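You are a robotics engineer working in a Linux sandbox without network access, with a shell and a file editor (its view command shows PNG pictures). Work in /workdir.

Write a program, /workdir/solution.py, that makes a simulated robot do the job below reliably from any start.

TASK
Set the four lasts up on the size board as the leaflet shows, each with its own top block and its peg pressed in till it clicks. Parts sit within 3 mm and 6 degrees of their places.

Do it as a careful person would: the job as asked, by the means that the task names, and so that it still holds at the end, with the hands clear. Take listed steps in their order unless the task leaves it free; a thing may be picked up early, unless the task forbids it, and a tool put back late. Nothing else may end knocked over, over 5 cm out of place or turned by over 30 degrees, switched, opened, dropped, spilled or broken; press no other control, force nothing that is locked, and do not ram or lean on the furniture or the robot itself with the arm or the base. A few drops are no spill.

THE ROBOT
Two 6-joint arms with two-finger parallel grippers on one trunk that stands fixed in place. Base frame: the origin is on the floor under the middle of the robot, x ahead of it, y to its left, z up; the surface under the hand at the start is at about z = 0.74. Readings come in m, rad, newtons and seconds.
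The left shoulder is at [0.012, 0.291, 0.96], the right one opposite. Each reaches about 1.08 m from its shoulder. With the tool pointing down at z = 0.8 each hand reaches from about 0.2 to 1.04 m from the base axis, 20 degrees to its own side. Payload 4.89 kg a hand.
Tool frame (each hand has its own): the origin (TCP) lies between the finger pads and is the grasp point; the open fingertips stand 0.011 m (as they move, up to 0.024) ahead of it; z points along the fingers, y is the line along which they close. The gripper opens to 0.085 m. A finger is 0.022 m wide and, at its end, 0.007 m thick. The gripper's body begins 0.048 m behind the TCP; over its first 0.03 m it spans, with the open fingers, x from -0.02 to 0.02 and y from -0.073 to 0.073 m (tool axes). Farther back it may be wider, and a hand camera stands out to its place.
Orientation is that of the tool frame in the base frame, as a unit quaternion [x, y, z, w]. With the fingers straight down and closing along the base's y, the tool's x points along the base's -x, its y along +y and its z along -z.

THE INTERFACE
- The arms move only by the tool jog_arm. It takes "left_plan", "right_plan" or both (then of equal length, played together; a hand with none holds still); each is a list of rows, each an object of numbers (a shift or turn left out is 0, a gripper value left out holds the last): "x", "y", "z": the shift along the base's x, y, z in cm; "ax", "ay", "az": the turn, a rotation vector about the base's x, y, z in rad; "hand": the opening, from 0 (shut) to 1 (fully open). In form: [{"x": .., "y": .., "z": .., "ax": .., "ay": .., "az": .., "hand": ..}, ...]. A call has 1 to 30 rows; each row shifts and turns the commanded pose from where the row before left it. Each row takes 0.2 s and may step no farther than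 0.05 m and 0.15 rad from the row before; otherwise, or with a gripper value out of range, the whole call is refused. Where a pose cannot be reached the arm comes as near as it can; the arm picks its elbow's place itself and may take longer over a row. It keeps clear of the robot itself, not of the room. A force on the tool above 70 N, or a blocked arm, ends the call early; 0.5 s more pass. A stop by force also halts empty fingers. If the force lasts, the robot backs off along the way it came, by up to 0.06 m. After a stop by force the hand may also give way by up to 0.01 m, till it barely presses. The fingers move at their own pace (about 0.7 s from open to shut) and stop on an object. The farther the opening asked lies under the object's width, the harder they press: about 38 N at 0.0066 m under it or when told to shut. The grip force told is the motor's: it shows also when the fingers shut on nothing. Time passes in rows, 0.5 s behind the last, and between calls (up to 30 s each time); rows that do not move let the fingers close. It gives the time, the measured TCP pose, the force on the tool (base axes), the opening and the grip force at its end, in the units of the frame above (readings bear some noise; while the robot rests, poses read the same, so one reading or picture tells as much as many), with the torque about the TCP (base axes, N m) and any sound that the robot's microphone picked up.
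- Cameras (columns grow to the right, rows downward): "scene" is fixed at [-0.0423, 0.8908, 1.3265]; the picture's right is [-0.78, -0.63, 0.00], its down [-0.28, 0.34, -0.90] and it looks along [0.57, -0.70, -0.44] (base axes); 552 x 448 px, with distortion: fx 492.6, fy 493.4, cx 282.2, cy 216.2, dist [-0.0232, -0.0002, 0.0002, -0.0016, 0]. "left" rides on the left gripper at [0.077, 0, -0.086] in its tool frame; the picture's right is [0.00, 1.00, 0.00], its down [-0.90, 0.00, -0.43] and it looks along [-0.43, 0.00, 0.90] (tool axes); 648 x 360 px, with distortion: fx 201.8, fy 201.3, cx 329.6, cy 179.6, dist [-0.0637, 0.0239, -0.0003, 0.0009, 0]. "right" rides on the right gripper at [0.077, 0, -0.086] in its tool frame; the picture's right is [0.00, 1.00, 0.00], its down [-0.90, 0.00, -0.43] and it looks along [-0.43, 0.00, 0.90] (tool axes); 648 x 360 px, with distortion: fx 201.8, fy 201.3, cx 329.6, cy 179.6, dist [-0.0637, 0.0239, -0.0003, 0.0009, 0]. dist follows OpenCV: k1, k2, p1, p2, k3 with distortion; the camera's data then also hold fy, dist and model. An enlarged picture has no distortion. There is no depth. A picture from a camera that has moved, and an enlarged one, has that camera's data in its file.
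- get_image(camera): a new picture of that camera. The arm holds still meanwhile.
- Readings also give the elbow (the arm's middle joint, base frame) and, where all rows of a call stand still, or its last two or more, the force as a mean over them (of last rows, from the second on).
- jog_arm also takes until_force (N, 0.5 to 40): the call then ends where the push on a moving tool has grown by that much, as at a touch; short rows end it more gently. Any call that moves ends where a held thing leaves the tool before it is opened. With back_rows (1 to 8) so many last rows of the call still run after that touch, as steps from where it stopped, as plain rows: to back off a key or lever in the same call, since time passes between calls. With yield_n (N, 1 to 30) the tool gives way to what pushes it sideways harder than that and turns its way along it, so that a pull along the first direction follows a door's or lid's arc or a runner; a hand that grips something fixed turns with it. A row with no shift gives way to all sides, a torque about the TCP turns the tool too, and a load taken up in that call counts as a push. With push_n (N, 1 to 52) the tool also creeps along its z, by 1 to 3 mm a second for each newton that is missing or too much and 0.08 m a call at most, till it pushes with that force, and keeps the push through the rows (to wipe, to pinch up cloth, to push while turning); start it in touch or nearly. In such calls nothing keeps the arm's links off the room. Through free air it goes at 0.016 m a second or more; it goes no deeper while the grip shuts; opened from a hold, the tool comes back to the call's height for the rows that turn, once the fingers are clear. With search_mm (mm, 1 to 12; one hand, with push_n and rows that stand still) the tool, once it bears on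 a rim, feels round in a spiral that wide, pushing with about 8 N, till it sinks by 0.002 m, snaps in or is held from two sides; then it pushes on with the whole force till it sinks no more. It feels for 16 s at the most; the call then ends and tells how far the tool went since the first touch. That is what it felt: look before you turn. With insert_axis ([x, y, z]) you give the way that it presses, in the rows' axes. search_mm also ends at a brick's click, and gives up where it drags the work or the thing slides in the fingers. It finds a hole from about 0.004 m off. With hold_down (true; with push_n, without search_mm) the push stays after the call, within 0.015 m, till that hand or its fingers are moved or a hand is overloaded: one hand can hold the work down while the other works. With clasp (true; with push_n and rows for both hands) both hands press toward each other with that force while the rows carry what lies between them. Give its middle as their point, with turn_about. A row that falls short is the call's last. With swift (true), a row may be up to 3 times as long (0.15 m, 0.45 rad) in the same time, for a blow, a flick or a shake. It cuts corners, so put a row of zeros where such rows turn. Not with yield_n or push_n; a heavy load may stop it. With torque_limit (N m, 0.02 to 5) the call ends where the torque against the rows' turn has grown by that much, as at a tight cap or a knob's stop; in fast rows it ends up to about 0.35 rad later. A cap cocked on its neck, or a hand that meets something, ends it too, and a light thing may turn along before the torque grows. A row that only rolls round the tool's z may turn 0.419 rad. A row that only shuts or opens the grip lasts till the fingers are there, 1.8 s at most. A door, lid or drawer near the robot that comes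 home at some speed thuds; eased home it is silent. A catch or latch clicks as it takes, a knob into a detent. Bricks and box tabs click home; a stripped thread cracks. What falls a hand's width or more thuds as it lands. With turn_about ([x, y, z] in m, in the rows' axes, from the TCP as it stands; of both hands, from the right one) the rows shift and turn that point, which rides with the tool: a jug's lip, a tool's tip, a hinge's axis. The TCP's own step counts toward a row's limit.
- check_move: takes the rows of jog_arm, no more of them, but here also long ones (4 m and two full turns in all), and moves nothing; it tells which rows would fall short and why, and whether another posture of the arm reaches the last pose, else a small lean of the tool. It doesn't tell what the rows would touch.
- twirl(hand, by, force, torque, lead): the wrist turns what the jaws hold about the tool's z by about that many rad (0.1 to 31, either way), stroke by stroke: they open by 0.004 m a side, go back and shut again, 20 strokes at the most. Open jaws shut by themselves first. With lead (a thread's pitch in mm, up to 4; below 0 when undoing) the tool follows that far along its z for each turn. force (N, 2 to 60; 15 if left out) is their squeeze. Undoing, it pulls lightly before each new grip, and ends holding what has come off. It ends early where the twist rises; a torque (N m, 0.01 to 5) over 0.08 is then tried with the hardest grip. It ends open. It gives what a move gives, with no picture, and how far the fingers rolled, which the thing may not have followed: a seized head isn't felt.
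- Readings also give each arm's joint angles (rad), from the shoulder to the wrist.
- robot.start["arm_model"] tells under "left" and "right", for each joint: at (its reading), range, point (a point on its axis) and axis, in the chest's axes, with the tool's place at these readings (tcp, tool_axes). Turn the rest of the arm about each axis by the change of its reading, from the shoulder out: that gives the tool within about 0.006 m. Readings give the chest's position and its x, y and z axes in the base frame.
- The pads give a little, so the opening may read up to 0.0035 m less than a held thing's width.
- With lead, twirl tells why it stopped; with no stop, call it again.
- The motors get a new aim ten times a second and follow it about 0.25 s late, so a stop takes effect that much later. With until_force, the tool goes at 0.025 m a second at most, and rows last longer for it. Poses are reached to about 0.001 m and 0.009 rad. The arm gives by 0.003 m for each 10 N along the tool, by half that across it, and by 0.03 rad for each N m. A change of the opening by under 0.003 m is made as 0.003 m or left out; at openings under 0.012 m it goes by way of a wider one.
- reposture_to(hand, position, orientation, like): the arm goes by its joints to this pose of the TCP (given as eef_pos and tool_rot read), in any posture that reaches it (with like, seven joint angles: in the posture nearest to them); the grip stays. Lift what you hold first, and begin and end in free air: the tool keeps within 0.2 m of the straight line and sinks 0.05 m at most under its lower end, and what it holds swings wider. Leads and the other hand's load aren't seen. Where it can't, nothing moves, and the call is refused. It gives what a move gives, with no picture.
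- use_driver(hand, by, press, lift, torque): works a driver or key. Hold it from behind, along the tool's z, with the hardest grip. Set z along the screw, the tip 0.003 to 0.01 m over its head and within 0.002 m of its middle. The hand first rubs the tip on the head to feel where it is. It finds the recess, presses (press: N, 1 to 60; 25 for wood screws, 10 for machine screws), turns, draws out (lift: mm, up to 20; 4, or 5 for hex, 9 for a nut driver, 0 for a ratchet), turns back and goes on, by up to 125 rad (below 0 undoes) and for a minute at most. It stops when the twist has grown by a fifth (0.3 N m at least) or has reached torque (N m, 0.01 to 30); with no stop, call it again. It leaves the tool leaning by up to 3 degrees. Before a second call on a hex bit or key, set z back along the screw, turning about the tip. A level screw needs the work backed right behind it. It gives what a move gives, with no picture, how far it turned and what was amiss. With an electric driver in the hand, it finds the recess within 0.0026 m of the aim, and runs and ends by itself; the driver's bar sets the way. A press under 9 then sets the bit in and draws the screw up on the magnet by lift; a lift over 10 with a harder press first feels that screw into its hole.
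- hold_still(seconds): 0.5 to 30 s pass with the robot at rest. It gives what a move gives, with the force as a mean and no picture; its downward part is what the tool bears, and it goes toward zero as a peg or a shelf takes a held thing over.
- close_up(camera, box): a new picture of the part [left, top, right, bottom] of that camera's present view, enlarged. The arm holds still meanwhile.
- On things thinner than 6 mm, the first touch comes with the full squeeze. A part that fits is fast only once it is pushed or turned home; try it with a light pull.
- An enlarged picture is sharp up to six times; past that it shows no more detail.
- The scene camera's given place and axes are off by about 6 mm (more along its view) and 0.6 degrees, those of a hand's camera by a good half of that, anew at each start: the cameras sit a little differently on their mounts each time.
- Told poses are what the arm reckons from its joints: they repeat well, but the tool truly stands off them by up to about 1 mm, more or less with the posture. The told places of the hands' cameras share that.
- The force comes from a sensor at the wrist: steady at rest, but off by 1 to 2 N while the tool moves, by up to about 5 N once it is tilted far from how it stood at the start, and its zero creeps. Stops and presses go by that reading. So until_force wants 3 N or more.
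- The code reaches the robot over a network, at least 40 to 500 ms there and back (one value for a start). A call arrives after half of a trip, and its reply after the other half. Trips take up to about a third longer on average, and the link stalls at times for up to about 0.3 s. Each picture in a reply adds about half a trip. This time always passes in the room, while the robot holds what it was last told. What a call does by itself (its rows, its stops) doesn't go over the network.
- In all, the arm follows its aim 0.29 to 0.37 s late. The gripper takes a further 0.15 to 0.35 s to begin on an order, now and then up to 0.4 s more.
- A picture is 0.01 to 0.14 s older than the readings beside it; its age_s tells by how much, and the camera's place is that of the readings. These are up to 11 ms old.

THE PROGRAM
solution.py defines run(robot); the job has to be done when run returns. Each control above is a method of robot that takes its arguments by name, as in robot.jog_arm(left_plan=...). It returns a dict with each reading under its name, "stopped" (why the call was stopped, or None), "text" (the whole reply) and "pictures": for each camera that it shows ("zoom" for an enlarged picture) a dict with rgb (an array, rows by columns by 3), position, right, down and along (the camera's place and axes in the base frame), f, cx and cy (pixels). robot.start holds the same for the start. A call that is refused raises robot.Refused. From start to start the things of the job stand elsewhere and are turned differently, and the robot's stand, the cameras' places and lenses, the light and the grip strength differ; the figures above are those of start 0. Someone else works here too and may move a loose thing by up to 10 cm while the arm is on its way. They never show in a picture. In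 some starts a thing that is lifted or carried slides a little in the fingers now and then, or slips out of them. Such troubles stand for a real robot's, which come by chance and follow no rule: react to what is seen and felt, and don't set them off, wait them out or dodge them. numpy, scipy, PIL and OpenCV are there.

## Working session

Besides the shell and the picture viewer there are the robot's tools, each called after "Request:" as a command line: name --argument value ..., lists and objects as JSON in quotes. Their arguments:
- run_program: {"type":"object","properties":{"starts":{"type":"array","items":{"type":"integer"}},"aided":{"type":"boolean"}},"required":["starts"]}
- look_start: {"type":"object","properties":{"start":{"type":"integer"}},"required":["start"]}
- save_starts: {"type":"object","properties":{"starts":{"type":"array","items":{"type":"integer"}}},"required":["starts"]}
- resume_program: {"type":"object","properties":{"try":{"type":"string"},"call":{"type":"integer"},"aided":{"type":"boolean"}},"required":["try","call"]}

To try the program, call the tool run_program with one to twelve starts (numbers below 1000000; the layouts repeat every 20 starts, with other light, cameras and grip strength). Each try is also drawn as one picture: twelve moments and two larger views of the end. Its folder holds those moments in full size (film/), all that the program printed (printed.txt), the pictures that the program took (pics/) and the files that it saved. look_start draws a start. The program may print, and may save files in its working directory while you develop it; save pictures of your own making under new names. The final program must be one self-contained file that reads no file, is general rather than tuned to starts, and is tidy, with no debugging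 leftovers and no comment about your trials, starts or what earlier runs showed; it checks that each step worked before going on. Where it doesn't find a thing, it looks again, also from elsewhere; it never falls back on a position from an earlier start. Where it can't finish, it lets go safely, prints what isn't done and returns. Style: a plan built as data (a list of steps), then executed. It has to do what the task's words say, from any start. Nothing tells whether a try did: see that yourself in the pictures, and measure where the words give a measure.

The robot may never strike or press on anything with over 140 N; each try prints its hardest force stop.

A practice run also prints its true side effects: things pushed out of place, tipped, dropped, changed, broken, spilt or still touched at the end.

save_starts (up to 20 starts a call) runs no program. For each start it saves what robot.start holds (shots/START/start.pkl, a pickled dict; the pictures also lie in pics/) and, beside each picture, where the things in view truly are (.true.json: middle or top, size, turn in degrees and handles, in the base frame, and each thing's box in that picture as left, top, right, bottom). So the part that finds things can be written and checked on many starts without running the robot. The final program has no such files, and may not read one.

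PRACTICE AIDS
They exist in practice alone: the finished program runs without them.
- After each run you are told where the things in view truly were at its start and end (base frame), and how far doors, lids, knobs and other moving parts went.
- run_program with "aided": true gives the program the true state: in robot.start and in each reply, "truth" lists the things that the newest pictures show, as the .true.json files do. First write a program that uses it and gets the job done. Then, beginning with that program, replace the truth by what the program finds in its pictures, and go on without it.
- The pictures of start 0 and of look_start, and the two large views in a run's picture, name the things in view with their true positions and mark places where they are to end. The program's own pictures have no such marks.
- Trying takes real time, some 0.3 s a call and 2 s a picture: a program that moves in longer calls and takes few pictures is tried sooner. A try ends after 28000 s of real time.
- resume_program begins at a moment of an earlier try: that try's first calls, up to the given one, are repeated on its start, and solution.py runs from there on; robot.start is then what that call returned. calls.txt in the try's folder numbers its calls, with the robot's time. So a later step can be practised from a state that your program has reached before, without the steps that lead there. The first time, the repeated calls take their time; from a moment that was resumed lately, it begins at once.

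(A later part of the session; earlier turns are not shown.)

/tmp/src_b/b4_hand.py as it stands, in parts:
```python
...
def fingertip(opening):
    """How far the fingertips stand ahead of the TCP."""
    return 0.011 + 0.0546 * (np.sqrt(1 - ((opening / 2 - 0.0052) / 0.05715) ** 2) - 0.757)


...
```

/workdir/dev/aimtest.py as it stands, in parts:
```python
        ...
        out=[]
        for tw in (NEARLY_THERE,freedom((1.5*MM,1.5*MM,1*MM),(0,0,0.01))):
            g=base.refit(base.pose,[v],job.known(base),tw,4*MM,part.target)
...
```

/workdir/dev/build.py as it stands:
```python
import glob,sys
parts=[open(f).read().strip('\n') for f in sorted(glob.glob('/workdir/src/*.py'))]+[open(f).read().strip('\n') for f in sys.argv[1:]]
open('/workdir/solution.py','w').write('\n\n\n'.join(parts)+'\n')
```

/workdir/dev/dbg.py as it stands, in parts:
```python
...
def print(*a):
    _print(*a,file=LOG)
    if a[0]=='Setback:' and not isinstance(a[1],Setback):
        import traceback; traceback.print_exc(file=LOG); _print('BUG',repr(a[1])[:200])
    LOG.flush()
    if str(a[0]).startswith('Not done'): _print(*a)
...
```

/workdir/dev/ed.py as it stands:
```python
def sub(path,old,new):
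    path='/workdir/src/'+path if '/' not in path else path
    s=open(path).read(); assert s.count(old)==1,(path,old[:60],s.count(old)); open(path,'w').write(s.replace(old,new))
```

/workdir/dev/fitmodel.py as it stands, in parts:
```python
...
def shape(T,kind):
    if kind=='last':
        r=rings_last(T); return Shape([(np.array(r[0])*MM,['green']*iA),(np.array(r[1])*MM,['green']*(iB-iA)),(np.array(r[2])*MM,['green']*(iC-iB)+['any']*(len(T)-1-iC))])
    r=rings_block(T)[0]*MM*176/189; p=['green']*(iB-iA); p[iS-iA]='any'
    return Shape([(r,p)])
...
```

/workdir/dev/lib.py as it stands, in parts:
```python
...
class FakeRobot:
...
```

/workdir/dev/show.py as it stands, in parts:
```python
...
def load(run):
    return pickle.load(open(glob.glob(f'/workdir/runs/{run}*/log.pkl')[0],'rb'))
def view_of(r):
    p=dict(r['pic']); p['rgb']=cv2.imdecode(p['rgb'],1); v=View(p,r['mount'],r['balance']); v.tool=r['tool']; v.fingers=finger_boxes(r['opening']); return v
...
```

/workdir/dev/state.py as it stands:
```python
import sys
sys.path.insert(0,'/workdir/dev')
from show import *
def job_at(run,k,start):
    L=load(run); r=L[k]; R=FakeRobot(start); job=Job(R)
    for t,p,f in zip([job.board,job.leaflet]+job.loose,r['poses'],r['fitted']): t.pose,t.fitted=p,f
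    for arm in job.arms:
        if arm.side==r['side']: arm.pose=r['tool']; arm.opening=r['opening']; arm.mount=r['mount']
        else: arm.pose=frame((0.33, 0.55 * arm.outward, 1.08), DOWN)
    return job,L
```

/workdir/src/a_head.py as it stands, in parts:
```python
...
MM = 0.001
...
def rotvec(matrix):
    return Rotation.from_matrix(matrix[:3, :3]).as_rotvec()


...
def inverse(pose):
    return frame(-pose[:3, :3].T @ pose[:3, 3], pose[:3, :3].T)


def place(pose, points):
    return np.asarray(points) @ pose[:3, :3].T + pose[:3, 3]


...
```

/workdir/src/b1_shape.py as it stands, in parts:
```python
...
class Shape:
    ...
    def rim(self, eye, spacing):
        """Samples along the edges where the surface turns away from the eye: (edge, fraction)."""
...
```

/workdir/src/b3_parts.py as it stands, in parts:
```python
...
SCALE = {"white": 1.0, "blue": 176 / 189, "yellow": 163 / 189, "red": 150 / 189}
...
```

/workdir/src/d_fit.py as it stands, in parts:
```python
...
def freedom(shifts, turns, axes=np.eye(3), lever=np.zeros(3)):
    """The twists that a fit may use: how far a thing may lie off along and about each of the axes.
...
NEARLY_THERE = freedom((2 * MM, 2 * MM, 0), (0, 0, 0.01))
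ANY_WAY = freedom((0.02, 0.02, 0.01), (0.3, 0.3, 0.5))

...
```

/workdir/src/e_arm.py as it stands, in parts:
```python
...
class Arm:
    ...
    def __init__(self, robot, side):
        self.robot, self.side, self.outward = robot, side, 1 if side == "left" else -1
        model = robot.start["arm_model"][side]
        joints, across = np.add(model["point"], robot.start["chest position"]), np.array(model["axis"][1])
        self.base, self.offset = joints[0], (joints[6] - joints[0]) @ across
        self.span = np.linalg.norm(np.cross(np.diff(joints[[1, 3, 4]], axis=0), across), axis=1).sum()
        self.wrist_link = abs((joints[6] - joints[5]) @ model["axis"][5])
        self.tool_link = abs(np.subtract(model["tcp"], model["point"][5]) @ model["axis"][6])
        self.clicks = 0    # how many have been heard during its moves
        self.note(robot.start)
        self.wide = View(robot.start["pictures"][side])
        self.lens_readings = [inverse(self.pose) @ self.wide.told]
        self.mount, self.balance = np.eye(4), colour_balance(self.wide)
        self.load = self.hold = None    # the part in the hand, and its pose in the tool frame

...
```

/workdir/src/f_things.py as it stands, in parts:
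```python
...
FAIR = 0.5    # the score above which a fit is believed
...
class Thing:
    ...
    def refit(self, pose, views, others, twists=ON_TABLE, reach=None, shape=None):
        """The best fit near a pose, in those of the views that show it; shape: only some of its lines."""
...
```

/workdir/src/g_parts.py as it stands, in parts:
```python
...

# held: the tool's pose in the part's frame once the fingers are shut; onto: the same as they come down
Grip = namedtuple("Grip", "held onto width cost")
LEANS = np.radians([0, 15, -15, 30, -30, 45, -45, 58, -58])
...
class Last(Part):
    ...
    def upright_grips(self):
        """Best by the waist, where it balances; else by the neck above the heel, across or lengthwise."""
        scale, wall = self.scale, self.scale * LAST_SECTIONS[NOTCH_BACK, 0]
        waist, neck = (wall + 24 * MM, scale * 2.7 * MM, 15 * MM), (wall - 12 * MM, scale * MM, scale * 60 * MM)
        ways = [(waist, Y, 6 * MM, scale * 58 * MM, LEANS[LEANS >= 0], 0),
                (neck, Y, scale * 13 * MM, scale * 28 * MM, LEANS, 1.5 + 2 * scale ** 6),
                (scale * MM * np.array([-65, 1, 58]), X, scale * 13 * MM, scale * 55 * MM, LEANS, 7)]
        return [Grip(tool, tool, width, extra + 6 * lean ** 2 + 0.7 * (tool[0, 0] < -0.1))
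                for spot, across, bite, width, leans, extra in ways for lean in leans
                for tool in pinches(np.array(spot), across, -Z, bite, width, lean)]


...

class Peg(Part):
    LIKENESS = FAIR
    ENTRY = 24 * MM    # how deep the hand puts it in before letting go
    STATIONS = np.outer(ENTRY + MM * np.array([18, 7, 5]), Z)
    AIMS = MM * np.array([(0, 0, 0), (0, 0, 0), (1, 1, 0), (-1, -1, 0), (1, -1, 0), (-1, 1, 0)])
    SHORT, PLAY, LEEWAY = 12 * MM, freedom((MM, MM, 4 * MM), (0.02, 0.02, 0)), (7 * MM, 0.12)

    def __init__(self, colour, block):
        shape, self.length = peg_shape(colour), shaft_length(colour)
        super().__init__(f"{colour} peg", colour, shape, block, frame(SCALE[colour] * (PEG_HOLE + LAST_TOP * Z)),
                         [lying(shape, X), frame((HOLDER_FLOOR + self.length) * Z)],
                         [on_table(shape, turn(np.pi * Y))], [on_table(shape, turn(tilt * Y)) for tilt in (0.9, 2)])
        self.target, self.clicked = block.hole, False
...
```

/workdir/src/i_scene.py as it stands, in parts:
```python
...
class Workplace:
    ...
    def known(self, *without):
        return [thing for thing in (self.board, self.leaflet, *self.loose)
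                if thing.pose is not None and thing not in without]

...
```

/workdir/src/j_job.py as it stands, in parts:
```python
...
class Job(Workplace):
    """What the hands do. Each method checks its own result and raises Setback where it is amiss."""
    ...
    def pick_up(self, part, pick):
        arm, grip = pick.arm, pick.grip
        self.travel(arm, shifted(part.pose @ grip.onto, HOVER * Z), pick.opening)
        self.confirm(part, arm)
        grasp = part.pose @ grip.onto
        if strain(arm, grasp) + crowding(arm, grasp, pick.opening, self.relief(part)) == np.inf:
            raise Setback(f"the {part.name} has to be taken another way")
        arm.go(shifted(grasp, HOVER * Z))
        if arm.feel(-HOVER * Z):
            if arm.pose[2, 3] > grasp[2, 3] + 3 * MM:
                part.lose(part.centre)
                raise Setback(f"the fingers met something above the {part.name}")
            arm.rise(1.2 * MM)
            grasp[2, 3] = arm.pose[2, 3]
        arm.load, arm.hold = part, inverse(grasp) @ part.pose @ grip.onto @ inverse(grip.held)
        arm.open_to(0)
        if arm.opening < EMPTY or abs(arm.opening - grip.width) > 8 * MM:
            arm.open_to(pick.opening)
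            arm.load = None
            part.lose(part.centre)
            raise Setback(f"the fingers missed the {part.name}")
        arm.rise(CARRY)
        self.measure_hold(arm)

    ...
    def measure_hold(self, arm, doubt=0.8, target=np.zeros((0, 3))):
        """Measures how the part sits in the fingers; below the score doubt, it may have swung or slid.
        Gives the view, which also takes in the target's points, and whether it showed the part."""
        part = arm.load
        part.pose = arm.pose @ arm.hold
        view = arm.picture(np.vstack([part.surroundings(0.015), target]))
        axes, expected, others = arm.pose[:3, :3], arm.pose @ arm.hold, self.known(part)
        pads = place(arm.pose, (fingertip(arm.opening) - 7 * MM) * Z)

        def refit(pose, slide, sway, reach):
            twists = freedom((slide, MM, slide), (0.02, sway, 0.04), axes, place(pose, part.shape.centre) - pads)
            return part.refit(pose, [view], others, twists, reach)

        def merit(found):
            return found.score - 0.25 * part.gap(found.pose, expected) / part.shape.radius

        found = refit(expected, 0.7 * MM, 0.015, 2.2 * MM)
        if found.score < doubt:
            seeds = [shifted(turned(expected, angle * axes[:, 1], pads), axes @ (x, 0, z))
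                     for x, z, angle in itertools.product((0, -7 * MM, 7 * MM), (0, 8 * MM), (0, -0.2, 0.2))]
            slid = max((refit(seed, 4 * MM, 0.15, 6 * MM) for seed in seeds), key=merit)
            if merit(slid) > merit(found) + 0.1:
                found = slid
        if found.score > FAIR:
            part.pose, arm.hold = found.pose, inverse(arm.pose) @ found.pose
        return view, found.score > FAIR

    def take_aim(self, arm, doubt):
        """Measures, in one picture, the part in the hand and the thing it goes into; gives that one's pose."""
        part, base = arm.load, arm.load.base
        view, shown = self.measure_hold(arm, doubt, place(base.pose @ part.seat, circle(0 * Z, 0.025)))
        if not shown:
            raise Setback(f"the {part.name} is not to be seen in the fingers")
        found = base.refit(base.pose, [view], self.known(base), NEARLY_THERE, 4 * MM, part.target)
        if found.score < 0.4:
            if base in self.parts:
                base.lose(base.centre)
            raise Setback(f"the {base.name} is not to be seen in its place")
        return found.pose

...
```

```bash
cd /workdir && sed -i 's/freedom((1.5\*MM,1.5\*MM,1\*MM)/freedom((1.2*MM,1.2*MM,1*MM)/' dev/aimtest.py && python3 dev/aimtest.py last 025 | sort -k7 -n | cut -c10-100 | head -24; echo; python3 dev/aimtest.py block 025 | sort -k7 -n | cut -c10-100 | head -14; for s in 87 83; do echo "## $s"; awk '/^== blue last/{exit} /^== white last/{p=1} p' runs/025_start$s/dbg.txt | cut -c1-110 | head -40; done
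```

```text
85 38 blue las l elev 49 az -179 along  -1.0  -0.3 side  -1.0 z  -0.5 0.96
86 48 blue las r elev 49 az  178 along  -1.2  -0.5 side  -0.2 z  -0.7 0.97
88 31 blue las r elev 53 az    1 along  -0.4  -0.3 side   0.5 z  -0.4 0.93
83 51 blue las l elev 54 az    1 along   1.1   1.2 side  -0.0 z  -0.4 0.93
84 33 white la r elev 55 az   -3 along  -0.6  -0.6 side   0.2 z  -0.3 0.98
82 26 white la l elev 56 az   -1 along  -0.0  -0.0 side   0.7 z  -0.1 0.97
83 26 white la l elev 56 az    0 along   1.4   1.5 side   0.1 z  -0.7 0.97
86 53 yellow l l elev 56 az   -3 along  -1.3  -1.3 side   0.8 z  -0.1 0.95
87 26 white la l elev 56 az   -3 along  -0.2  -0.2 side   0.5 z   0.2 0.97
87 30 white la l elev 56 az   -4 along  -0.1  -0.1 side   0.4 z   0.2 0.96
89 25 blue las r elev 56 az   -3 along   0.0   0.0 side  -0.4 z  -0.1 0.95
80 38 yellow l l elev 57 az   -1 along  -1.0  -1.0 side  -0.6 z  -0.1 0.97
82 36 yellow l l elev 57 az   -1 along  -0.7  -0.7 side   0.8 z  -0.4 0.97
83 56 yellow l l elev 57 az   -1 along   0.9   0.9 side   0.1 z  -0.2 0.96
85 43 yellow l l elev 57 az   -1 along   0.6   0.5 side   0.4 z  -0.1 0.96
86 24 white la l elev 57 az   -0 along   1.6  -0.1 side   1.2 z   1.4 0.96
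87 28 white la l elev 57 az   -3 along  -0.2  -0.2 side   0.5 z   0.4 0.97
88 41 yellow l l elev 57 az   -3 along   0.8   0.8 side   0.8 z   0.1 0.94
82 41 red last r elev 58 az   -0 along  -0.7  -0.8 side   0.4 z   0.3 0.85
87 32 white la l elev 58 az   -4 along  -0.3  -0.2 side   0.6 z   0.4 0.97
87 47 red last r elev 58 az   -0 along  -0.2  -0.2 side  -0.0 z  -0.3 0.90
89 46 red last l elev 58 az   -3 along  -0.4  -0.3 side  -1.1 z  -0.4 0.92
87 42 yellow l l elev 59 az   -4 along  -0.1  -0.2 side   0.8 z  -0.5 0.96
81 30 yellow l l elev 60 az  179 along  -0.9  -0.9 side   0.1 z  -0.1 0.93

83 66 white to r elev 61 az   -3 along  -1.0  -0.9 side  -0.6 z  -0.1 0.82
84 59 white to r elev 61 az    0 along  -0.4  -0.7 side  -0.1 z   0.6 0.79
84 91 red top  l elev 61 az   -2 along   0.4   0.6 side  -0.3 z  -0.3 0.86
88 87 red top  l elev 61 az  -12 along   1.0   1.3 side   0.9 z  -0.4 0.91
81 40 white to r elev 62 az   -2 along  -0.4  -0.5 side  -0.7 z   0.0 0.80
81 60 red top  l elev 62 az   -4 along   0.0   0.2 side   0.9 z  -0.3 0.90
82 56 yellow t r elev 62 az    0 along   0.4   0.2 side  -0.5 z   0.2 0.81
82 61 red top  l elev 62 az    1 along   0.1   0.2 side   0.7 z  -0.1 0.94
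85 53 white to r elev 62 az   -0 along   0.0  -0.2 side  -0.3 z   0.3 0.79
86 70 white to r elev 62 az   -5 along   0.3  -0.1 side   0.1 z   1.1 0.77
86 85 red top  l elev 62 az   -4 along  -1.2  -1.2 side   0.7 z   0.1 0.89
87 68 blue top r elev 62 az    1 along  -0.0  -0.1 side  -0.2 z   0.0 0.80
88 51 white to r elev 62 az   -2 along   0.2  -0.2 side   0.2 z   0.7 0.75
89 51 white to r elev 62 az    8 along   0.2   0.0 side   0.9 z   0.3 0.90
## 87
== white last left cost 0.7 tilt 0 cam h w 58 [0.58 0.34 0.76] t 116.6 call 48
  #23 confirm last 0.95 1.00 0.1 0 0 0 0 0
  #24 hold 0.80/0.80 -0.4 -1.4 -0.3 -0.1 0.7 1.4 open 57.7 
  #25 hold 0.69/0.74 -0.2 -0.5 -0.2 0.3 -0.2 0.3 open 57.7 
  #25 take_aim board 0.97 0.45 -0.1 0.9 0 0 0 0
  #26 hold 0.73/0.73 0.4 0.5 -0.3 0.3 0 -0.9 open 57.7 
  #26 take_aim board 0.97 0.41 0 0.9 0 0 0 -0.1
  feel put_in True left 5.4 [-0.3 -0.4 -2.2]
  #27 hold 0.63/0.72 -0.2 -1.2 0.3 -0.2 -0.6 1.8 open 57.7 
  #27 take_aim board 0.97 0.47 -0.2 0.9 0 0 0 -0.1
  #28 hold 0.64/0.64 -0.4 -0.1 0.1 -0.1 -0.2 0.1 open 57.7 
  #28 take_aim board 0.97 0.43 -0.1 0.9 0 0 0 0
  feel put_in True left 7.0 [-0.2 -0.2 -2.7]
  #29 hold 0.75/0.76 0.1 1.1 -0.3 0 0 -1.3 open 57.0 
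  #29 take_aim board 0.96 0.47 -0.2 1 0 0 0 0
  #30 hold 0.75/0.75 0.1 0.1 0 0.2 0 -0.4 open 57.0 
  #30 take_aim board 0.96 0.42 0 0.7 0 0 0 0
  feel put_in True left 6.1 [-0.7 -0.1 -1.6]
  #31 hold 0.75/0.80 0.7 -0.2 0.2 -0.1 -1 0.2 open 57.0 
  #31 take_aim board 0.95 0.48 -0.1 0.9 0 0 0 0
  #32 hold 0.78/0.78 0 0.1 0.1 0.1 0 -0.2 open 57.0 
  #32 take_aim board 0.97 0.42 -0.2 0.9 0 0 0 0
  feel put_in True left 4.3 [-1.5 -1.6 -2.8]
  feel back True left 5.7 [ 0.  -0.2 -3.2]
  feel back False left 0.1 [-0.6  0.2 -3.1]
  #33 seated white last True base 0.92 own 0.90 1.3 -0.1 -0.5 0 0.2 0.4
## 83
== white last left cost 0.7 tilt 0 cam h w 58 [0.59 0.43 0.76] t 102.4 call 48
  #23 confirm last 0.90 1.00 0.6 0.6 0 0 0 -0.1
  #24 hold 0.81/0.81 -0.2 -1.2 0.2 0.3 0.2 0.7 open 57.7 
  #25 hold 0.71/0.73 0.2 -1.4 0.1 0.3 0.2 1.4 open 57.7 
  #25 take_aim board 0.97 0.45 1.8 0.3 0 0 0 -0.2
  #26 hold 0.74/0.74 -0.1 -0.2 0 0 -0.1 0.1 open 57.7 
  #26 take_aim board 0.95 0.43 2.1 0.1 0 0 0 -0.3
  feel put_in True left 5.2 [-0.5 -0.6 -1.9]
  feel back True left 6.3 [ 0.5  0.4 -3.9]
  feel back False left -0.3 [ 0.1  0.  -4.3]
  #27 seated white last NO base 0.98 own 0.78 1.5 0.8 1 2.9 0 2.3
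  #28 seated white last NO base 0.98 own 0.86 1.3 0.8 0.9 2.5 -0.2 2.6
  find white last True [28, 29] ([0.583, -0.041, 0.773], 'up', array([0.  , 0.07, 1.  ]))
  #30 seated white last NO base 0.98 own 0.86 1.3 0.7 0.7 2.5 -0.3 2.7
  find white last True [30, 31] ([0.583, -0.041, 0.773], 'up', array([0.01, 0.06, 1.  ]))
== white last left cost 1.2 tilt 3 cam t w 58 [ 0.58 -0.04  0.77] t 182.5 call 81
  #32 confirm last 0.83 1.00 1 0.5 0 0 0 0
  #33 hold 0.88/0.88 -0.6 -0.3 -0.9 -0.3 0 0.1 open 58.1 
  #34 hold 0.86/0.86 0 0 -0.2 -0.1 -0.1 0 open 58.1 
  #34 take_aim board 0.98 0.52 2 0.3 0 0 0 -0.1
  #35 hold 0.88/0.88 0 -0.1 0 0.3 0 0.2 open 58.1 
  #35 take_aim board 0.97 0.45 2 -0.2 0 0 0 0
  feel put_in True left 2.3 [-0.6  0.7 -3. ]
  feel back True left 5.8 [ 0.2 -0.2 -3.4]
  feel back False left -0.0 [ 0.1 -0.2 -3.7]
  #36 seated white last True base 0.92 own 0.80 1 -0.1 -0.3 0 -0.2 0
```

```bash
cd /workdir && python3 dev/show.py 025_start87 24 25 27 32
```

```text
(no output)
```

View /workdir/pics/a.png

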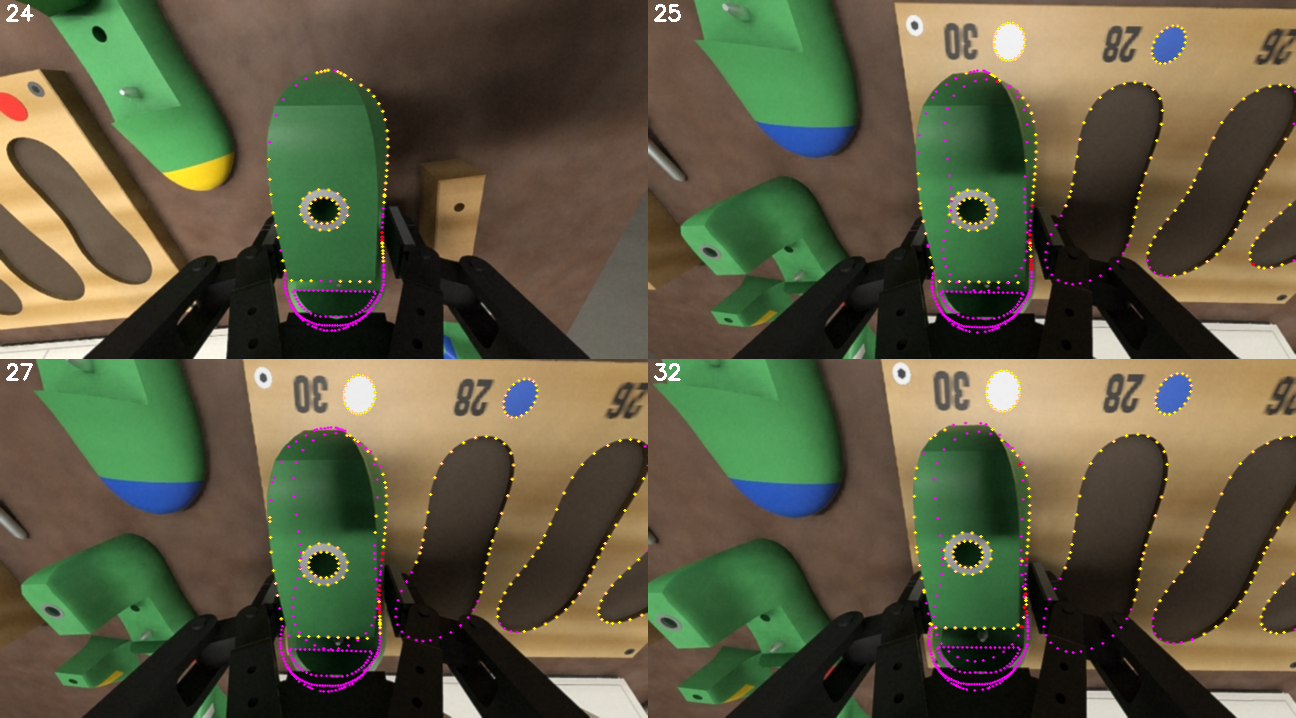

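```bash
cd /workdir && cat > dev/holdstat.py <<'E'
import sys
sys.path.insert(0,'/workdir/dev')
from show import *
from collections import defaultdict
kind=sys.argv[1]; S=defaultdict(list)
for d in sorted(sum((glob.glob(f'/workdir/runs/{a}*') for a in sys.argv[2:]),[])):
    try: L=load(d.split('/')[-1])
    except Exception: continue
    for k,r in enumerate(L[:-3]):
        if not any(x[0]=='confirm' for x in r['fits']) or not L[k+1]['load'] or kind not in L[k+1]['load']: continue
        if not all(L[k+j]['load']==L[k+1]['load'] and any(x[0]=='hold' for x in L[k+j]['fits']) for j in (1,2,3)): continue
        h0=L[k+1]['hold']; held=inverse(h0); out=[]
        for j in (1,3):
            q=L[k+j]; h=inverse(q['tool'])@[x for x in q['fits'] if x[0]=='hold'][0][3]
            D=held@h; pad=place(held,(0,0,0.013))
            out+=list((place(D,pad)-pad)*1000)+list(np.degrees(rotvec(D)))
        w=L[k+1]['opening']/SCALE[L[k+1]['load'].split()[0]]
        S[(L[k+1]['load'].split()[0],'t' if held[0,0]>0 else 'h','wide' if w>0.05 else 'narrow')].append(out)
np.set_printoptions(precision=1)
for key in sorted(S):
    a=np.array(S[key]); print(*key,len(a),'\n   med',np.median(a,0),'\n   mad',1.48*np.median(abs(a-np.median(a,0)),0))
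E
python3 dev/holdstat.py last 02
```

```text
blue h narrow 2 
   med [ 0.7  0.1  0.  -0.1  0.2 -1.3  0.9 -0.2 -0.1 -0.3  0.9 -2.4] 
   mad [0.  0.2 0.1 0.1 0.3 0.8 0.  0.1 0.1 0.1 0.2 0.2]
blue h wide 9 
   med [-0.4  0.1 -0.3 -0.   0.  -0.  -0.5 -0.2 -0.3 -0.3 -0.1  0. ] 
   mad [0.3 0.3 0.4 0.1 0.1 0.1 0.2 0.4 0.5 0.2 0.2 0.5]
blue t narrow 3 
   med [ 0.7  0.2  0.1 -0.2 -0.3 -1.9  0.8  0.2  0.2 -0.4  0.  -1.9] 
   mad [0.1 0.1 0.2 0.3 0.  0.2 0.1 0.1 0.4 0.1 0.  0.1]
blue t wide 10 
   med [ 0.2  0.2  0.1 -0.2  0.1  0.1  0.2  0.1 -0.1  0.1 -0.1  0.2] 
   mad [0.4 0.3 0.3 0.3 0.2 0.2 0.7 0.4 0.5 0.6 0.2 0.3]
red h narrow 3 
   med [ 0.7  0.4  0.3 -0.3  0.3 -1.4  0.7  0.1  0.4 -0.1  0.4 -2.4] 
   mad [0.1 0.  0.1 0.1 0.  1.  0.1 0.3 0.1 0.4 0.  0.1]
red h wide 10 
   med [ 0.3  0.1 -0.2 -0.   0.2 -0.   0.3  0.1 -0.3  0.1 -0.  -0.2] 
   mad [0.3 0.2 0.2 0.2 0.2 0.2 0.5 0.2 0.3 0.3 0.5 0.1]
red t narrow 3 
   med [ 0.5 -0.   0.4 -0.2  0.1 -1.6  0.7  0.   0.7 -0.4  0.5 -1.5] 
   mad [0.4 0.3 0.  0.1 0.2 0.4 0.2 0.4 0.1 0.4 0.1 0.4]
red t wide 9 
   med [-0.1  0.3  0.1 -0.1  0.2  0.2  0.1  0.1  0.  -0.7 -0.2  0.6] 
   mad [0.2 0.2 0.2 0.2 0.1 0.3 0.6 0.2 0.6 0.2 0.3 0.3]
white h wide 15 
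   med [-0.1 -0.3  0.1 -0.4  0.1 -0.2 -0.4 -0.6  0.2 -0.7  0.  -0.3] 
   mad [0.5 0.4 0.2 0.4 0.2 0.7 0.6 0.4 0.6 0.4 0.4 0.7]
white t narrow 2 
   med [ 1.3  0.2 -1.   0.1  9.2 -1.6  2.1  0.3 -2.9 -0.1 19.1 -1.4] 
   mad [ 1.4  0.2  2.9  0.4 13.3  0.7  2.1  0.   6.4  0.7 26.9  0.3]
white t wide 12 
   med [ 0.1  0.2  0.2 -0.3 -0.1  0.1  0.2  0.3  0.  -0.2 -0.3  0.1] 
   mad [0.4 0.2 0.5 0.2 0.2 0.1 0.3 0.3 0.7 0.4 0.4 0.3]
yellow h wide 20 
   med [-0.1 -0.1 -0.1 -0.1  0.4 -0.2  0.1 -0.  -0.2 -0.1  0.2 -0.2] 
   mad [0.4 0.2 0.3 0.2 0.2 0.2 0.4 0.3 0.4 0.3 0.2 0.4]
yellow t narrow 1 
   med [-0.4  0.3  0.5 -0.  -0.3 -1.7 -0.3  0.3  0.7  0.1 -0.1 -1.8] 
   mad [0. 0. 0. 0. 0. 0. 0. 0. 0. 0. 0. 0.]
yellow t wide 4 
   med [-0.1  0.4  0.1  0.1 -0.1  0.1 -0.2  0.5 -0.1  0.2 -0.2  0.2] 
   mad [0.3 0.1 0.3 0.3 0.2 0.3 0.3 0.2 0.4 0.5 0.2 0.5]
```

```bash
cd /workdir && cat > dev/holdplay.py <<'E'
import sys
sys.path.insert(0,'/workdir/dev')
from state import *
from collections import defaultdict
S=defaultdict(list); job=Job(FakeRobot(0)); allt=[job.board,job.leaflet]+job.loose
for d in sorted(sum((glob.glob(f'/workdir/runs/{a}*') for a in sys.argv[1:]),[])):
    try: L=load(d.split('/')[-1])
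    except Exception: continue
    for k,r in enumerate(L[:-3]):
        if not any(x[0]=='confirm' for x in r['fits']) or not L[k+1]['load'] or 'last' not in L[k+1]['load']: continue
        if not all(L[k+j]['load']==L[k+1]['load'] and any(x[0]=='hold' for x in L[k+j]['fits']) for j in (1,2,3)): continue
        part=[p for p in job.parts if p.name==L[k+1]['load']][0]
        if L[k+1]['opening']/part.scale<0.05: continue
        out=[]
        for play in (1,0.1,0):
            h=L[k+1]['hold']; sc=[]
            for j in (1,2,3):
                q=L[k+j]; v=view_of(q)
                for t,p in zip(allt,q['poses']): t.pose=p
                e=q['tool']@h; pads=place(q['tool'],(fingertip(q['opening'])-7*MM)*Z)
                tw=freedom((0.7*MM,MM*play,0.7*MM),(0.02*play,0.015,0.04*play),q['tool'][:3,:3],place(e,part.shape.centre)-pads)
                f=part.refit(e,[v],job.known(part),tw,2.2*MM); h=inverse(q['tool'])@f.pose; sc.append(f.score)
            held=inverse(L[k+1]['hold']); D=held@h; toe=np.array([0.07,0,0])*part.scale
            out+=[min(sc),(place(D,toe)-toe)[1]*1000]
        S[(part.colour,'t' if held[0,0]>0 else 'h')].append(out)
np.set_printoptions(precision=2)
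for key in sorted(S):
    a=np.array(S[key]); print(*key,len(a),'score min',a[:,::2].min(0),'med',np.median(a[:,::2],0),'toe y mean',a[:,1::2].mean(0),'sd',a[:,1::2].std(0))
print(np.array(S['white','h']))
E
python3 dev/holdplay.py 02
```

```text
blue h 9 score min [0.74 0.75 0.71] med [0.78 0.79 0.77] toe y mean [-0.44 -0.05 -0.  ] sd [0.69 0.2  0.  ]
blue t 10 score min [0.31 0.33 0.29] med [0.85 0.83 0.79] toe y mean [0.45 0.37 0.  ] sd [0.52 0.45 0.  ]
red h 10 score min [0.72 0.37 0.39] med [0.81 0.8  0.77] toe y mean [ 0.32 -0.    0.  ] sd [0.7  0.18 0.  ]
red t 9 score min [0.62 0.37 0.29] med [0.82 0.82 0.78] toe y mean [0.94 0.67 0.  ] sd [0.7  0.36 0.  ]
white h 15 score min [0.22 0.2  0.18] med [0.74 0.71 0.67] toe y mean [-1.69  0.11 -0.  ] sd [2.18 0.25 0.  ]
white t 12 score min [0.27 0.16 0.15] med [0.84 0.83 0.82] toe y mean [0.17 0.32 0.  ] sd [0.56 0.42 0.  ]
yellow h 20 score min [0.71 0.7  0.55] med [0.78 0.77 0.75] toe y mean [-0.12 -0.11 -0.  ] sd [0.45 0.3  0.  ]
yellow t 4 score min [0.8  0.71 0.58] med [0.82 0.8  0.78] toe y mean [0.58 0.56 0.  ] sd [0.33 0.27 0.  ]
[[ 0.22 -7.1   0.2   0.35  0.18  0.  ]
 [ 0.71 -1.86  0.77 -0.    0.78 -0.  ]
 [ 0.76 -0.29  0.69  0.06  0.7  -0.  ]
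 [ 0.83 -0.37  0.78  0.02  0.76  0.  ]
 [ 0.74 -1.64  0.71 -0.02  0.7   0.  ]
 [ 0.66 -1.24  0.66 -0.24  0.67  0.  ]
 [ 0.61 -0.72  0.59 -0.48  0.58 -0.  ]
 [ 0.83 -2.15  0.82  0.27  0.72  0.  ]
 [ 0.85 -1.12  0.84  0.1   0.83  0.  ]
 [ 0.61 -1.21  0.59 -0.09  0.55 -0.  ]
 [ 0.77 -0.68  0.67  0.36  0.64  0.  ]
 [ 0.71 -6.1   0.61  0.52  0.53  0.  ]
 [ 0.77  0.71  0.8   0.14  0.79  0.  ]
 [ 0.8   1.3   0.76  0.29  0.64 -0.  ]
 [ 0.69 -2.82  0.72  0.35  0.62 -0.  ]]
```

```bash
cd /workdir && python3 - <<'E'
import sys
sys.path.insert(0,'dev')
from ed import sub
sub('src/g_parts.py','''# held: the tool's pose in the part's frame once the fingers are shut; onto: the same as they come down
Grip = namedtuple("Grip", "held onto width cost")''','''# held: the tool's pose in the part's frame once the fingers are shut; onto: the same as they come down;
# play: how far the part may then lie off to the side or askew, as a share of what is usual
Grip = namedtuple("Grip", "held onto width cost play", defaults=[1])''')
sub('src/g_parts.py','''        ways = [(waist, Y, 6 * MM, scale * 58 * MM, LEANS[LEANS >= 0], 0),
                (neck, Y, scale * 13 * MM, scale * 28 * MM, LEANS, 1.5 + 2 * scale ** 6),
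                (scale * MM * np.array([-65, 1, 58]), X, scale * 13 * MM, scale * 55 * MM, LEANS, 7)]
        return [Grip(tool, tool, width, extra + 6 * lean ** 2 + 0.7 * (tool[0, 0] < -0.1))
                for spot, across, bite, width, leans, extra in ways for lean in leans''','''        ways = [(waist, Y, 6 * MM, scale * 58 * MM, LEANS[LEANS >= 0], 0, 0.1),
                (neck, Y, scale * 13 * MM, scale * 28 * MM, LEANS, 1.5 + 4 * scale ** 8, 1),
                (scale * MM * np.array([-65, 1, 58]), X, scale * 13 * MM, scale * 55 * MM, LEANS, 7, 1)]
        return [Grip(tool, tool, width, extra + 6 * lean ** 2 + 0.7 * (tool[0, 0] < -0.1), play)
                for spot, across, bite, width, leans, extra, play in ways for lean in leans''')
sub('src/e_arm.py','''        self.load = self.hold = None    # the part in the hand, and its pose in the tool frame''','''        self.load = self.grip = self.hold = None    # the part in the hand, how it was taken, its pose in the tool frame''')
sub('src/j_job.py','''        arm.load, arm.hold = part, inverse(grasp) @ part.pose @ grip.onto @ inverse(grip.held)''','''        arm.load, arm.grip, arm.hold = part, grip, inverse(grasp) @ part.pose @ grip.onto @ inverse(grip.held)''')
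sub('src/j_job.py','''        pads = place(arm.pose, (fingertip(arm.opening) - 7 * MM) * Z)

        def refit(pose, slide, sway, reach):
            twists = freedom((slide, MM, slide), (0.02, sway, 0.04), axes, place(pose, part.shape.centre) - pads)
            return part.refit(pose, [view], others, twists, reach)
''','''        pads, play = place(arm.pose, (fingertip(arm.opening) - 7 * MM) * Z), arm.grip.play

        def refit(pose, slide, sway, reach):
            lever = place(pose, part.shape.centre) - pads
            twists = freedom((slide, play * MM, slide), (0.02 * play, sway, 0.04 * play), axes, lever)
            return part.refit(pose, [view], others, twists, reach)
''')
sub('src/j_job.py','''        found = base.refit(base.pose, [view], self.known(base), NEARLY_THERE, 4 * MM, part.target)''','''        found = base.refit(base.pose, [view], self.known(base), ARM_ERROR, 4 * MM, part.target)''')
sub('src/d_fit.py','''ANY_WAY =''','''ARM_ERROR = freedom((1.2 * MM, 1.2 * MM, MM), (0, 0, 0.01))
ANY_WAY =''')
E
cat > dev/holdplay.py <<'E'
import sys
sys.path.insert(0,'/workdir/dev')
from state import *
from collections import defaultdict
S=defaultdict(list); job=Job(FakeRobot(0)); allt=[job.board,job.leaflet]+job.loose; arm=job.arms[0]
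for d in sorted(sum((glob.glob(f'/workdir/runs/{a}*') for a in sys.argv[1:]),[])):
    try: L=load(d.split('/')[-1])
    except Exception: continue
    for k,r in enumerate(L[:-3]):
        if not any(x[0]=='confirm' for x in r['fits']) or not L[k+1]['load'] or 'last' not in L[k+1]['load']: continue
        if not all(L[k+j]['load']==L[k+1]['load'] and any(x[0]=='hold' for x in L[k+j]['fits']) for j in (1,2,3)): continue
        part=[p for p in job.parts if p.name==L[k+1]['load']][0]
        if L[k+1]['opening']/part.scale<0.05: continue
        out=[]; res=[]
        for play in (1,0.1):
            arm.load,arm.hold,arm.grip=part,L[k+1]['hold'],Grip(0,0,0,0,play)
            for j in (1,2,3):
                q=L[k+j]; v=view_of(q)
                for t,p in zip(allt,q['poses']): t.pose=p
                arm.pose,arm.opening=q['tool'],q['opening']; arm.picture=lambda p:v
                _,shown=job.measure_hold(arm,0.8 if j<3 else FAIR)
            sc=part.refit(part.pose,[v],job.known(part),np.zeros((1,6)),1.2*MM).score
            held=inverse(L[k+1]['hold']); D=held@arm.hold; toe=np.array([0.07,0,0])*part.scale; pad=place(held,(0,0,0.013))
            out+=[sc,(place(D,toe)-toe)[1]*1000]; res.append(np.r_[sc,(place(D,pad)-pad)*1000,np.degrees(rotvec(D))].round(1))
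        key=(part.colour,'t' if held[0,0]>0 else 'h'); S[key].append(out)
        if min(out[::2])<0.62 or abs(res[0]-res[1]).max()>1.5: print(d[-11:],k,*key,*res)
np.set_printoptions(precision=2)
for key in sorted(S):
    a=np.array(S[key]); print(*key,len(a),'score min',a[:,::2].min(0),'med',np.median(a[:,::2],0),'toe y mean',a[:,1::2].mean(0),'sd',a[:,1::2].std(0))
E
time python3 dev/holdplay.py 02
```

```text
021_start63 19 white h [  0.8   8.6   0.3 -18.3  -0.8  -2.3  -3.9] [ 0.1  0.6 -0.  -0.1 -0.   0.1  0. ]
021_start63 56 red t [ 0.9  2.  -0.3 -2.   1.  -1.2  2.3] [ 0.6  2.   0.3 -2.2  0.2 -1.7  1.1]
023_start62 44 red h [ 0.7  1.8 -0.  -0.2 -0.5 -0.5  2.1] [ 0.2  0.3  0.1 -0.1 -0.   0.5 -0.2]
023_start74 17 white h [ 0.6 -0.4 -0.4 -0.1 -0.9  0.6 -0. ] [ 0.6  0.1 -0.1 -0.5 -0.2  0.6 -0.2]
024_start74 17 white h [ 0.7 -0.5 -0.8  0.5 -0.7  0.6 -0.2] [ 0.6 -0.2 -0.1 -0.4 -0.1  1.   0. ]
025_start83 23 white h [ 0.7  0.1 -2.8 -0.3 -0.6  0.3 -2.2] [ 0.6  0.4 -0.1 -0.3 -0.1  0.1  0.4]
025_start84 45 red t [ 0.9  2.6 -1.1 -2.   0.7 -1.2  2.4] [ 0.6  2.6  0.1 -0.2  0.   0.4  0.7]
blue h 9 score min [0.74 0.75] med [0.8  0.83] toe y mean [-0.44 -0.05] sd [0.69 0.2 ]
blue t 10 score min [0.82 0.81] med [0.88 0.86] toe y mean [0.31 0.3 ] sd [0.56 0.51]
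red h 10 score min [0.72 0.24] med [0.82 0.81] toe y mean [ 0.32 -0.04] sd [0.7  0.15]
red t 9 score min [0.79 0.6 ] med [0.84 0.82] toe y mean [0.94 0.68] sd [0.71 0.39]
white h 15 score min [0.65 0.08] med [0.76 0.72] toe y mean [-1.61  0.08] sd [1.96 0.24]
white t 12 score min [0.84 0.7 ] med [0.85 0.84] toe y mean [0.09 0.14] sd [0.77 0.65]
yellow h 20 score min [0.72 0.72] med [0.78 0.77] toe y mean [-0.12 -0.11] sd [0.45 0.3 ]
yellow t 4 score min [0.83 0.81] med [0.83 0.83] toe y mean [0.58 0.56] sd [0.33 0.27]
real	1m55.359s
user	1m54.801s
sys	0m0.296s
```

```bash
cd /workdir && python3 - <<'E'
import sys
sys.path.insert(0,'dev')
from ed import sub
sub('src/j_job.py','''        pads, play = place(arm.pose, (fingertip(arm.opening) - 7 * MM) * Z), arm.grip.play

        def refit(pose, slide, sway, reach):''','''        pads = place(arm.pose, (fingertip(arm.opening) - 7 * MM) * Z)

        def refit(pose, slide, sway, play, reach):''')
sub('src/j_job.py','refit(expected, 0.7 * MM, 0.015, 2.2 * MM)','refit(expected, 0.7 * MM, 0.015, arm.grip.play, 2.2 * MM)')
sub('src/j_job.py','refit(seed, 4 * MM, 0.15, 6 * MM)','refit(seed, 4 * MM, 0.15, 1, 6 * MM)')
sub('src/j_job.py','merit(found) + 0.1:','merit(found) + 0.14:')
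sub('src/g_parts.py','AIMS = MM * np.array([(0, 0, 0), (0, 0, 0), (1, 1, 0), (-1, -1, 0), (1, -1, 0), (-1, 1, 0)])',
 'AIMS = MM * np.array([(-0.5, 0, 0), (0, 0, 0), (-2, 0, 0), (0, 2, 0), (0, -2, 0), (2, 0, 0)])')
sub('src/g_parts.py','''class Peg(Part):
''','''class Peg(Part):
    """It is aimed a little back: pushed toward its toe, the last would rock and lift its heel onto the rim."""
''')
E
time python3 dev/holdplay.py 02; cat dev/holdtest2.py | head -40
```

```text
023_start62 44 red h [ 0.7  1.8 -0.  -0.2 -0.5 -0.5  2.1] [ 0.8  4.4 -0.  -2.4  0.7 -1.2  1.4]
023_start74 17 white h [ 0.6 -0.4 -0.4 -0.1 -0.9  0.6 -0. ] [ 0.6  0.1 -0.1 -0.5 -0.2  0.6 -0.2]
024_start74 17 white h [ 0.7 -0.5 -0.8  0.5 -0.7  0.6 -0.2] [ 0.6 -0.2 -0.1 -0.4 -0.1  1.   0. ]
025_start83 23 white h [ 0.7  0.1 -2.8 -0.3 -0.6  0.3 -2.2] [ 0.6  0.4 -0.1 -0.3 -0.1  0.1  0.4]
blue h 9 score min [0.74 0.75] med [0.8  0.83] toe y mean [-0.44 -0.05] sd [0.69 0.2 ]
blue t 10 score min [0.82 0.81] med [0.88 0.88] toe y mean [0.31 0.31] sd [0.56 0.53]
red h 10 score min [0.72 0.76] med [0.82 0.81] toe y mean [0.32 0.23] sd [0.7  0.59]
red t 9 score min [0.79 0.8 ] med [0.84 0.85] toe y mean [0.94 0.88] sd [0.71 0.72]
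white h 15 score min [0.65 0.59] med [0.76 0.76] toe y mean [-1.61 -0.3 ] sd [1.96 1.47]
white t 12 score min [0.84 0.81] med [0.85 0.85] toe y mean [0.09 0.1 ] sd [0.77 0.76]
yellow h 20 score min [0.72 0.72] med [0.78 0.77] toe y mean [-0.12 -0.11] sd [0.45 0.3 ]
yellow t 4 score min [0.83 0.83] med [0.83 0.84] toe y mean [0.58 0.59] sd [0.33 0.3 ]
from holdtest import *
def two(ic):
    i,c=ic; run,k,r,h,tr,first=c; rng=np.random.default_rng(i); T=r['tool']; ax=T[:3,:3]; pads=place(T,(fingertip(0.016)-7*MM)*Z)
    kind=i%3
    if kind==0: p=shifted(h[3],rng.uniform(3,7)*MM*Z)
    elif kind==1: p=turned(h[3],rng.choice([-1,1])*rng.uniform(0.08,0.3)*ax[:,1],pads)
    else: p=shifted(h[3],-rng.uniform(3,7)*MM*ax[:,2])
    e=one((run,k,r,(h[0],h[1],p,h[3]),tr,first)); return kind,np.linalg.norm(e[0]),np.linalg.norm(e[2])
mid=lambda c:(HEAD_LENGTH-shaft_length(c[3][1].split()[0]))/2*Z
G=[(i,c) for i,c in enumerate(C) if np.linalg.norm(place(c[3][3],mid(c))-c[4]['centre'])<0.002]
from multiprocessing import Pool
with Pool(2) as P: R=np.array(P.map(two,G,8))
for k in range(3):
    r=R[R[:,0]==k]; print(' kind',k,len(r),'before %.1f after %.1f'%tuple(np.median(r[:,1:],0)),'>3mm',(r[:,2]>3).sum(),'>5mm',(r[:,2]>5).sum(),end=';')
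print()
real	1m45.936s
user	1m45.450s
sys	0m0.404s
```

```bash
cd /workdir && awk 'length>120{print FILENAME": "FNR}' src/*.py; python3 dev/build.py dev/dbg.py
```

```text
(no output)
```

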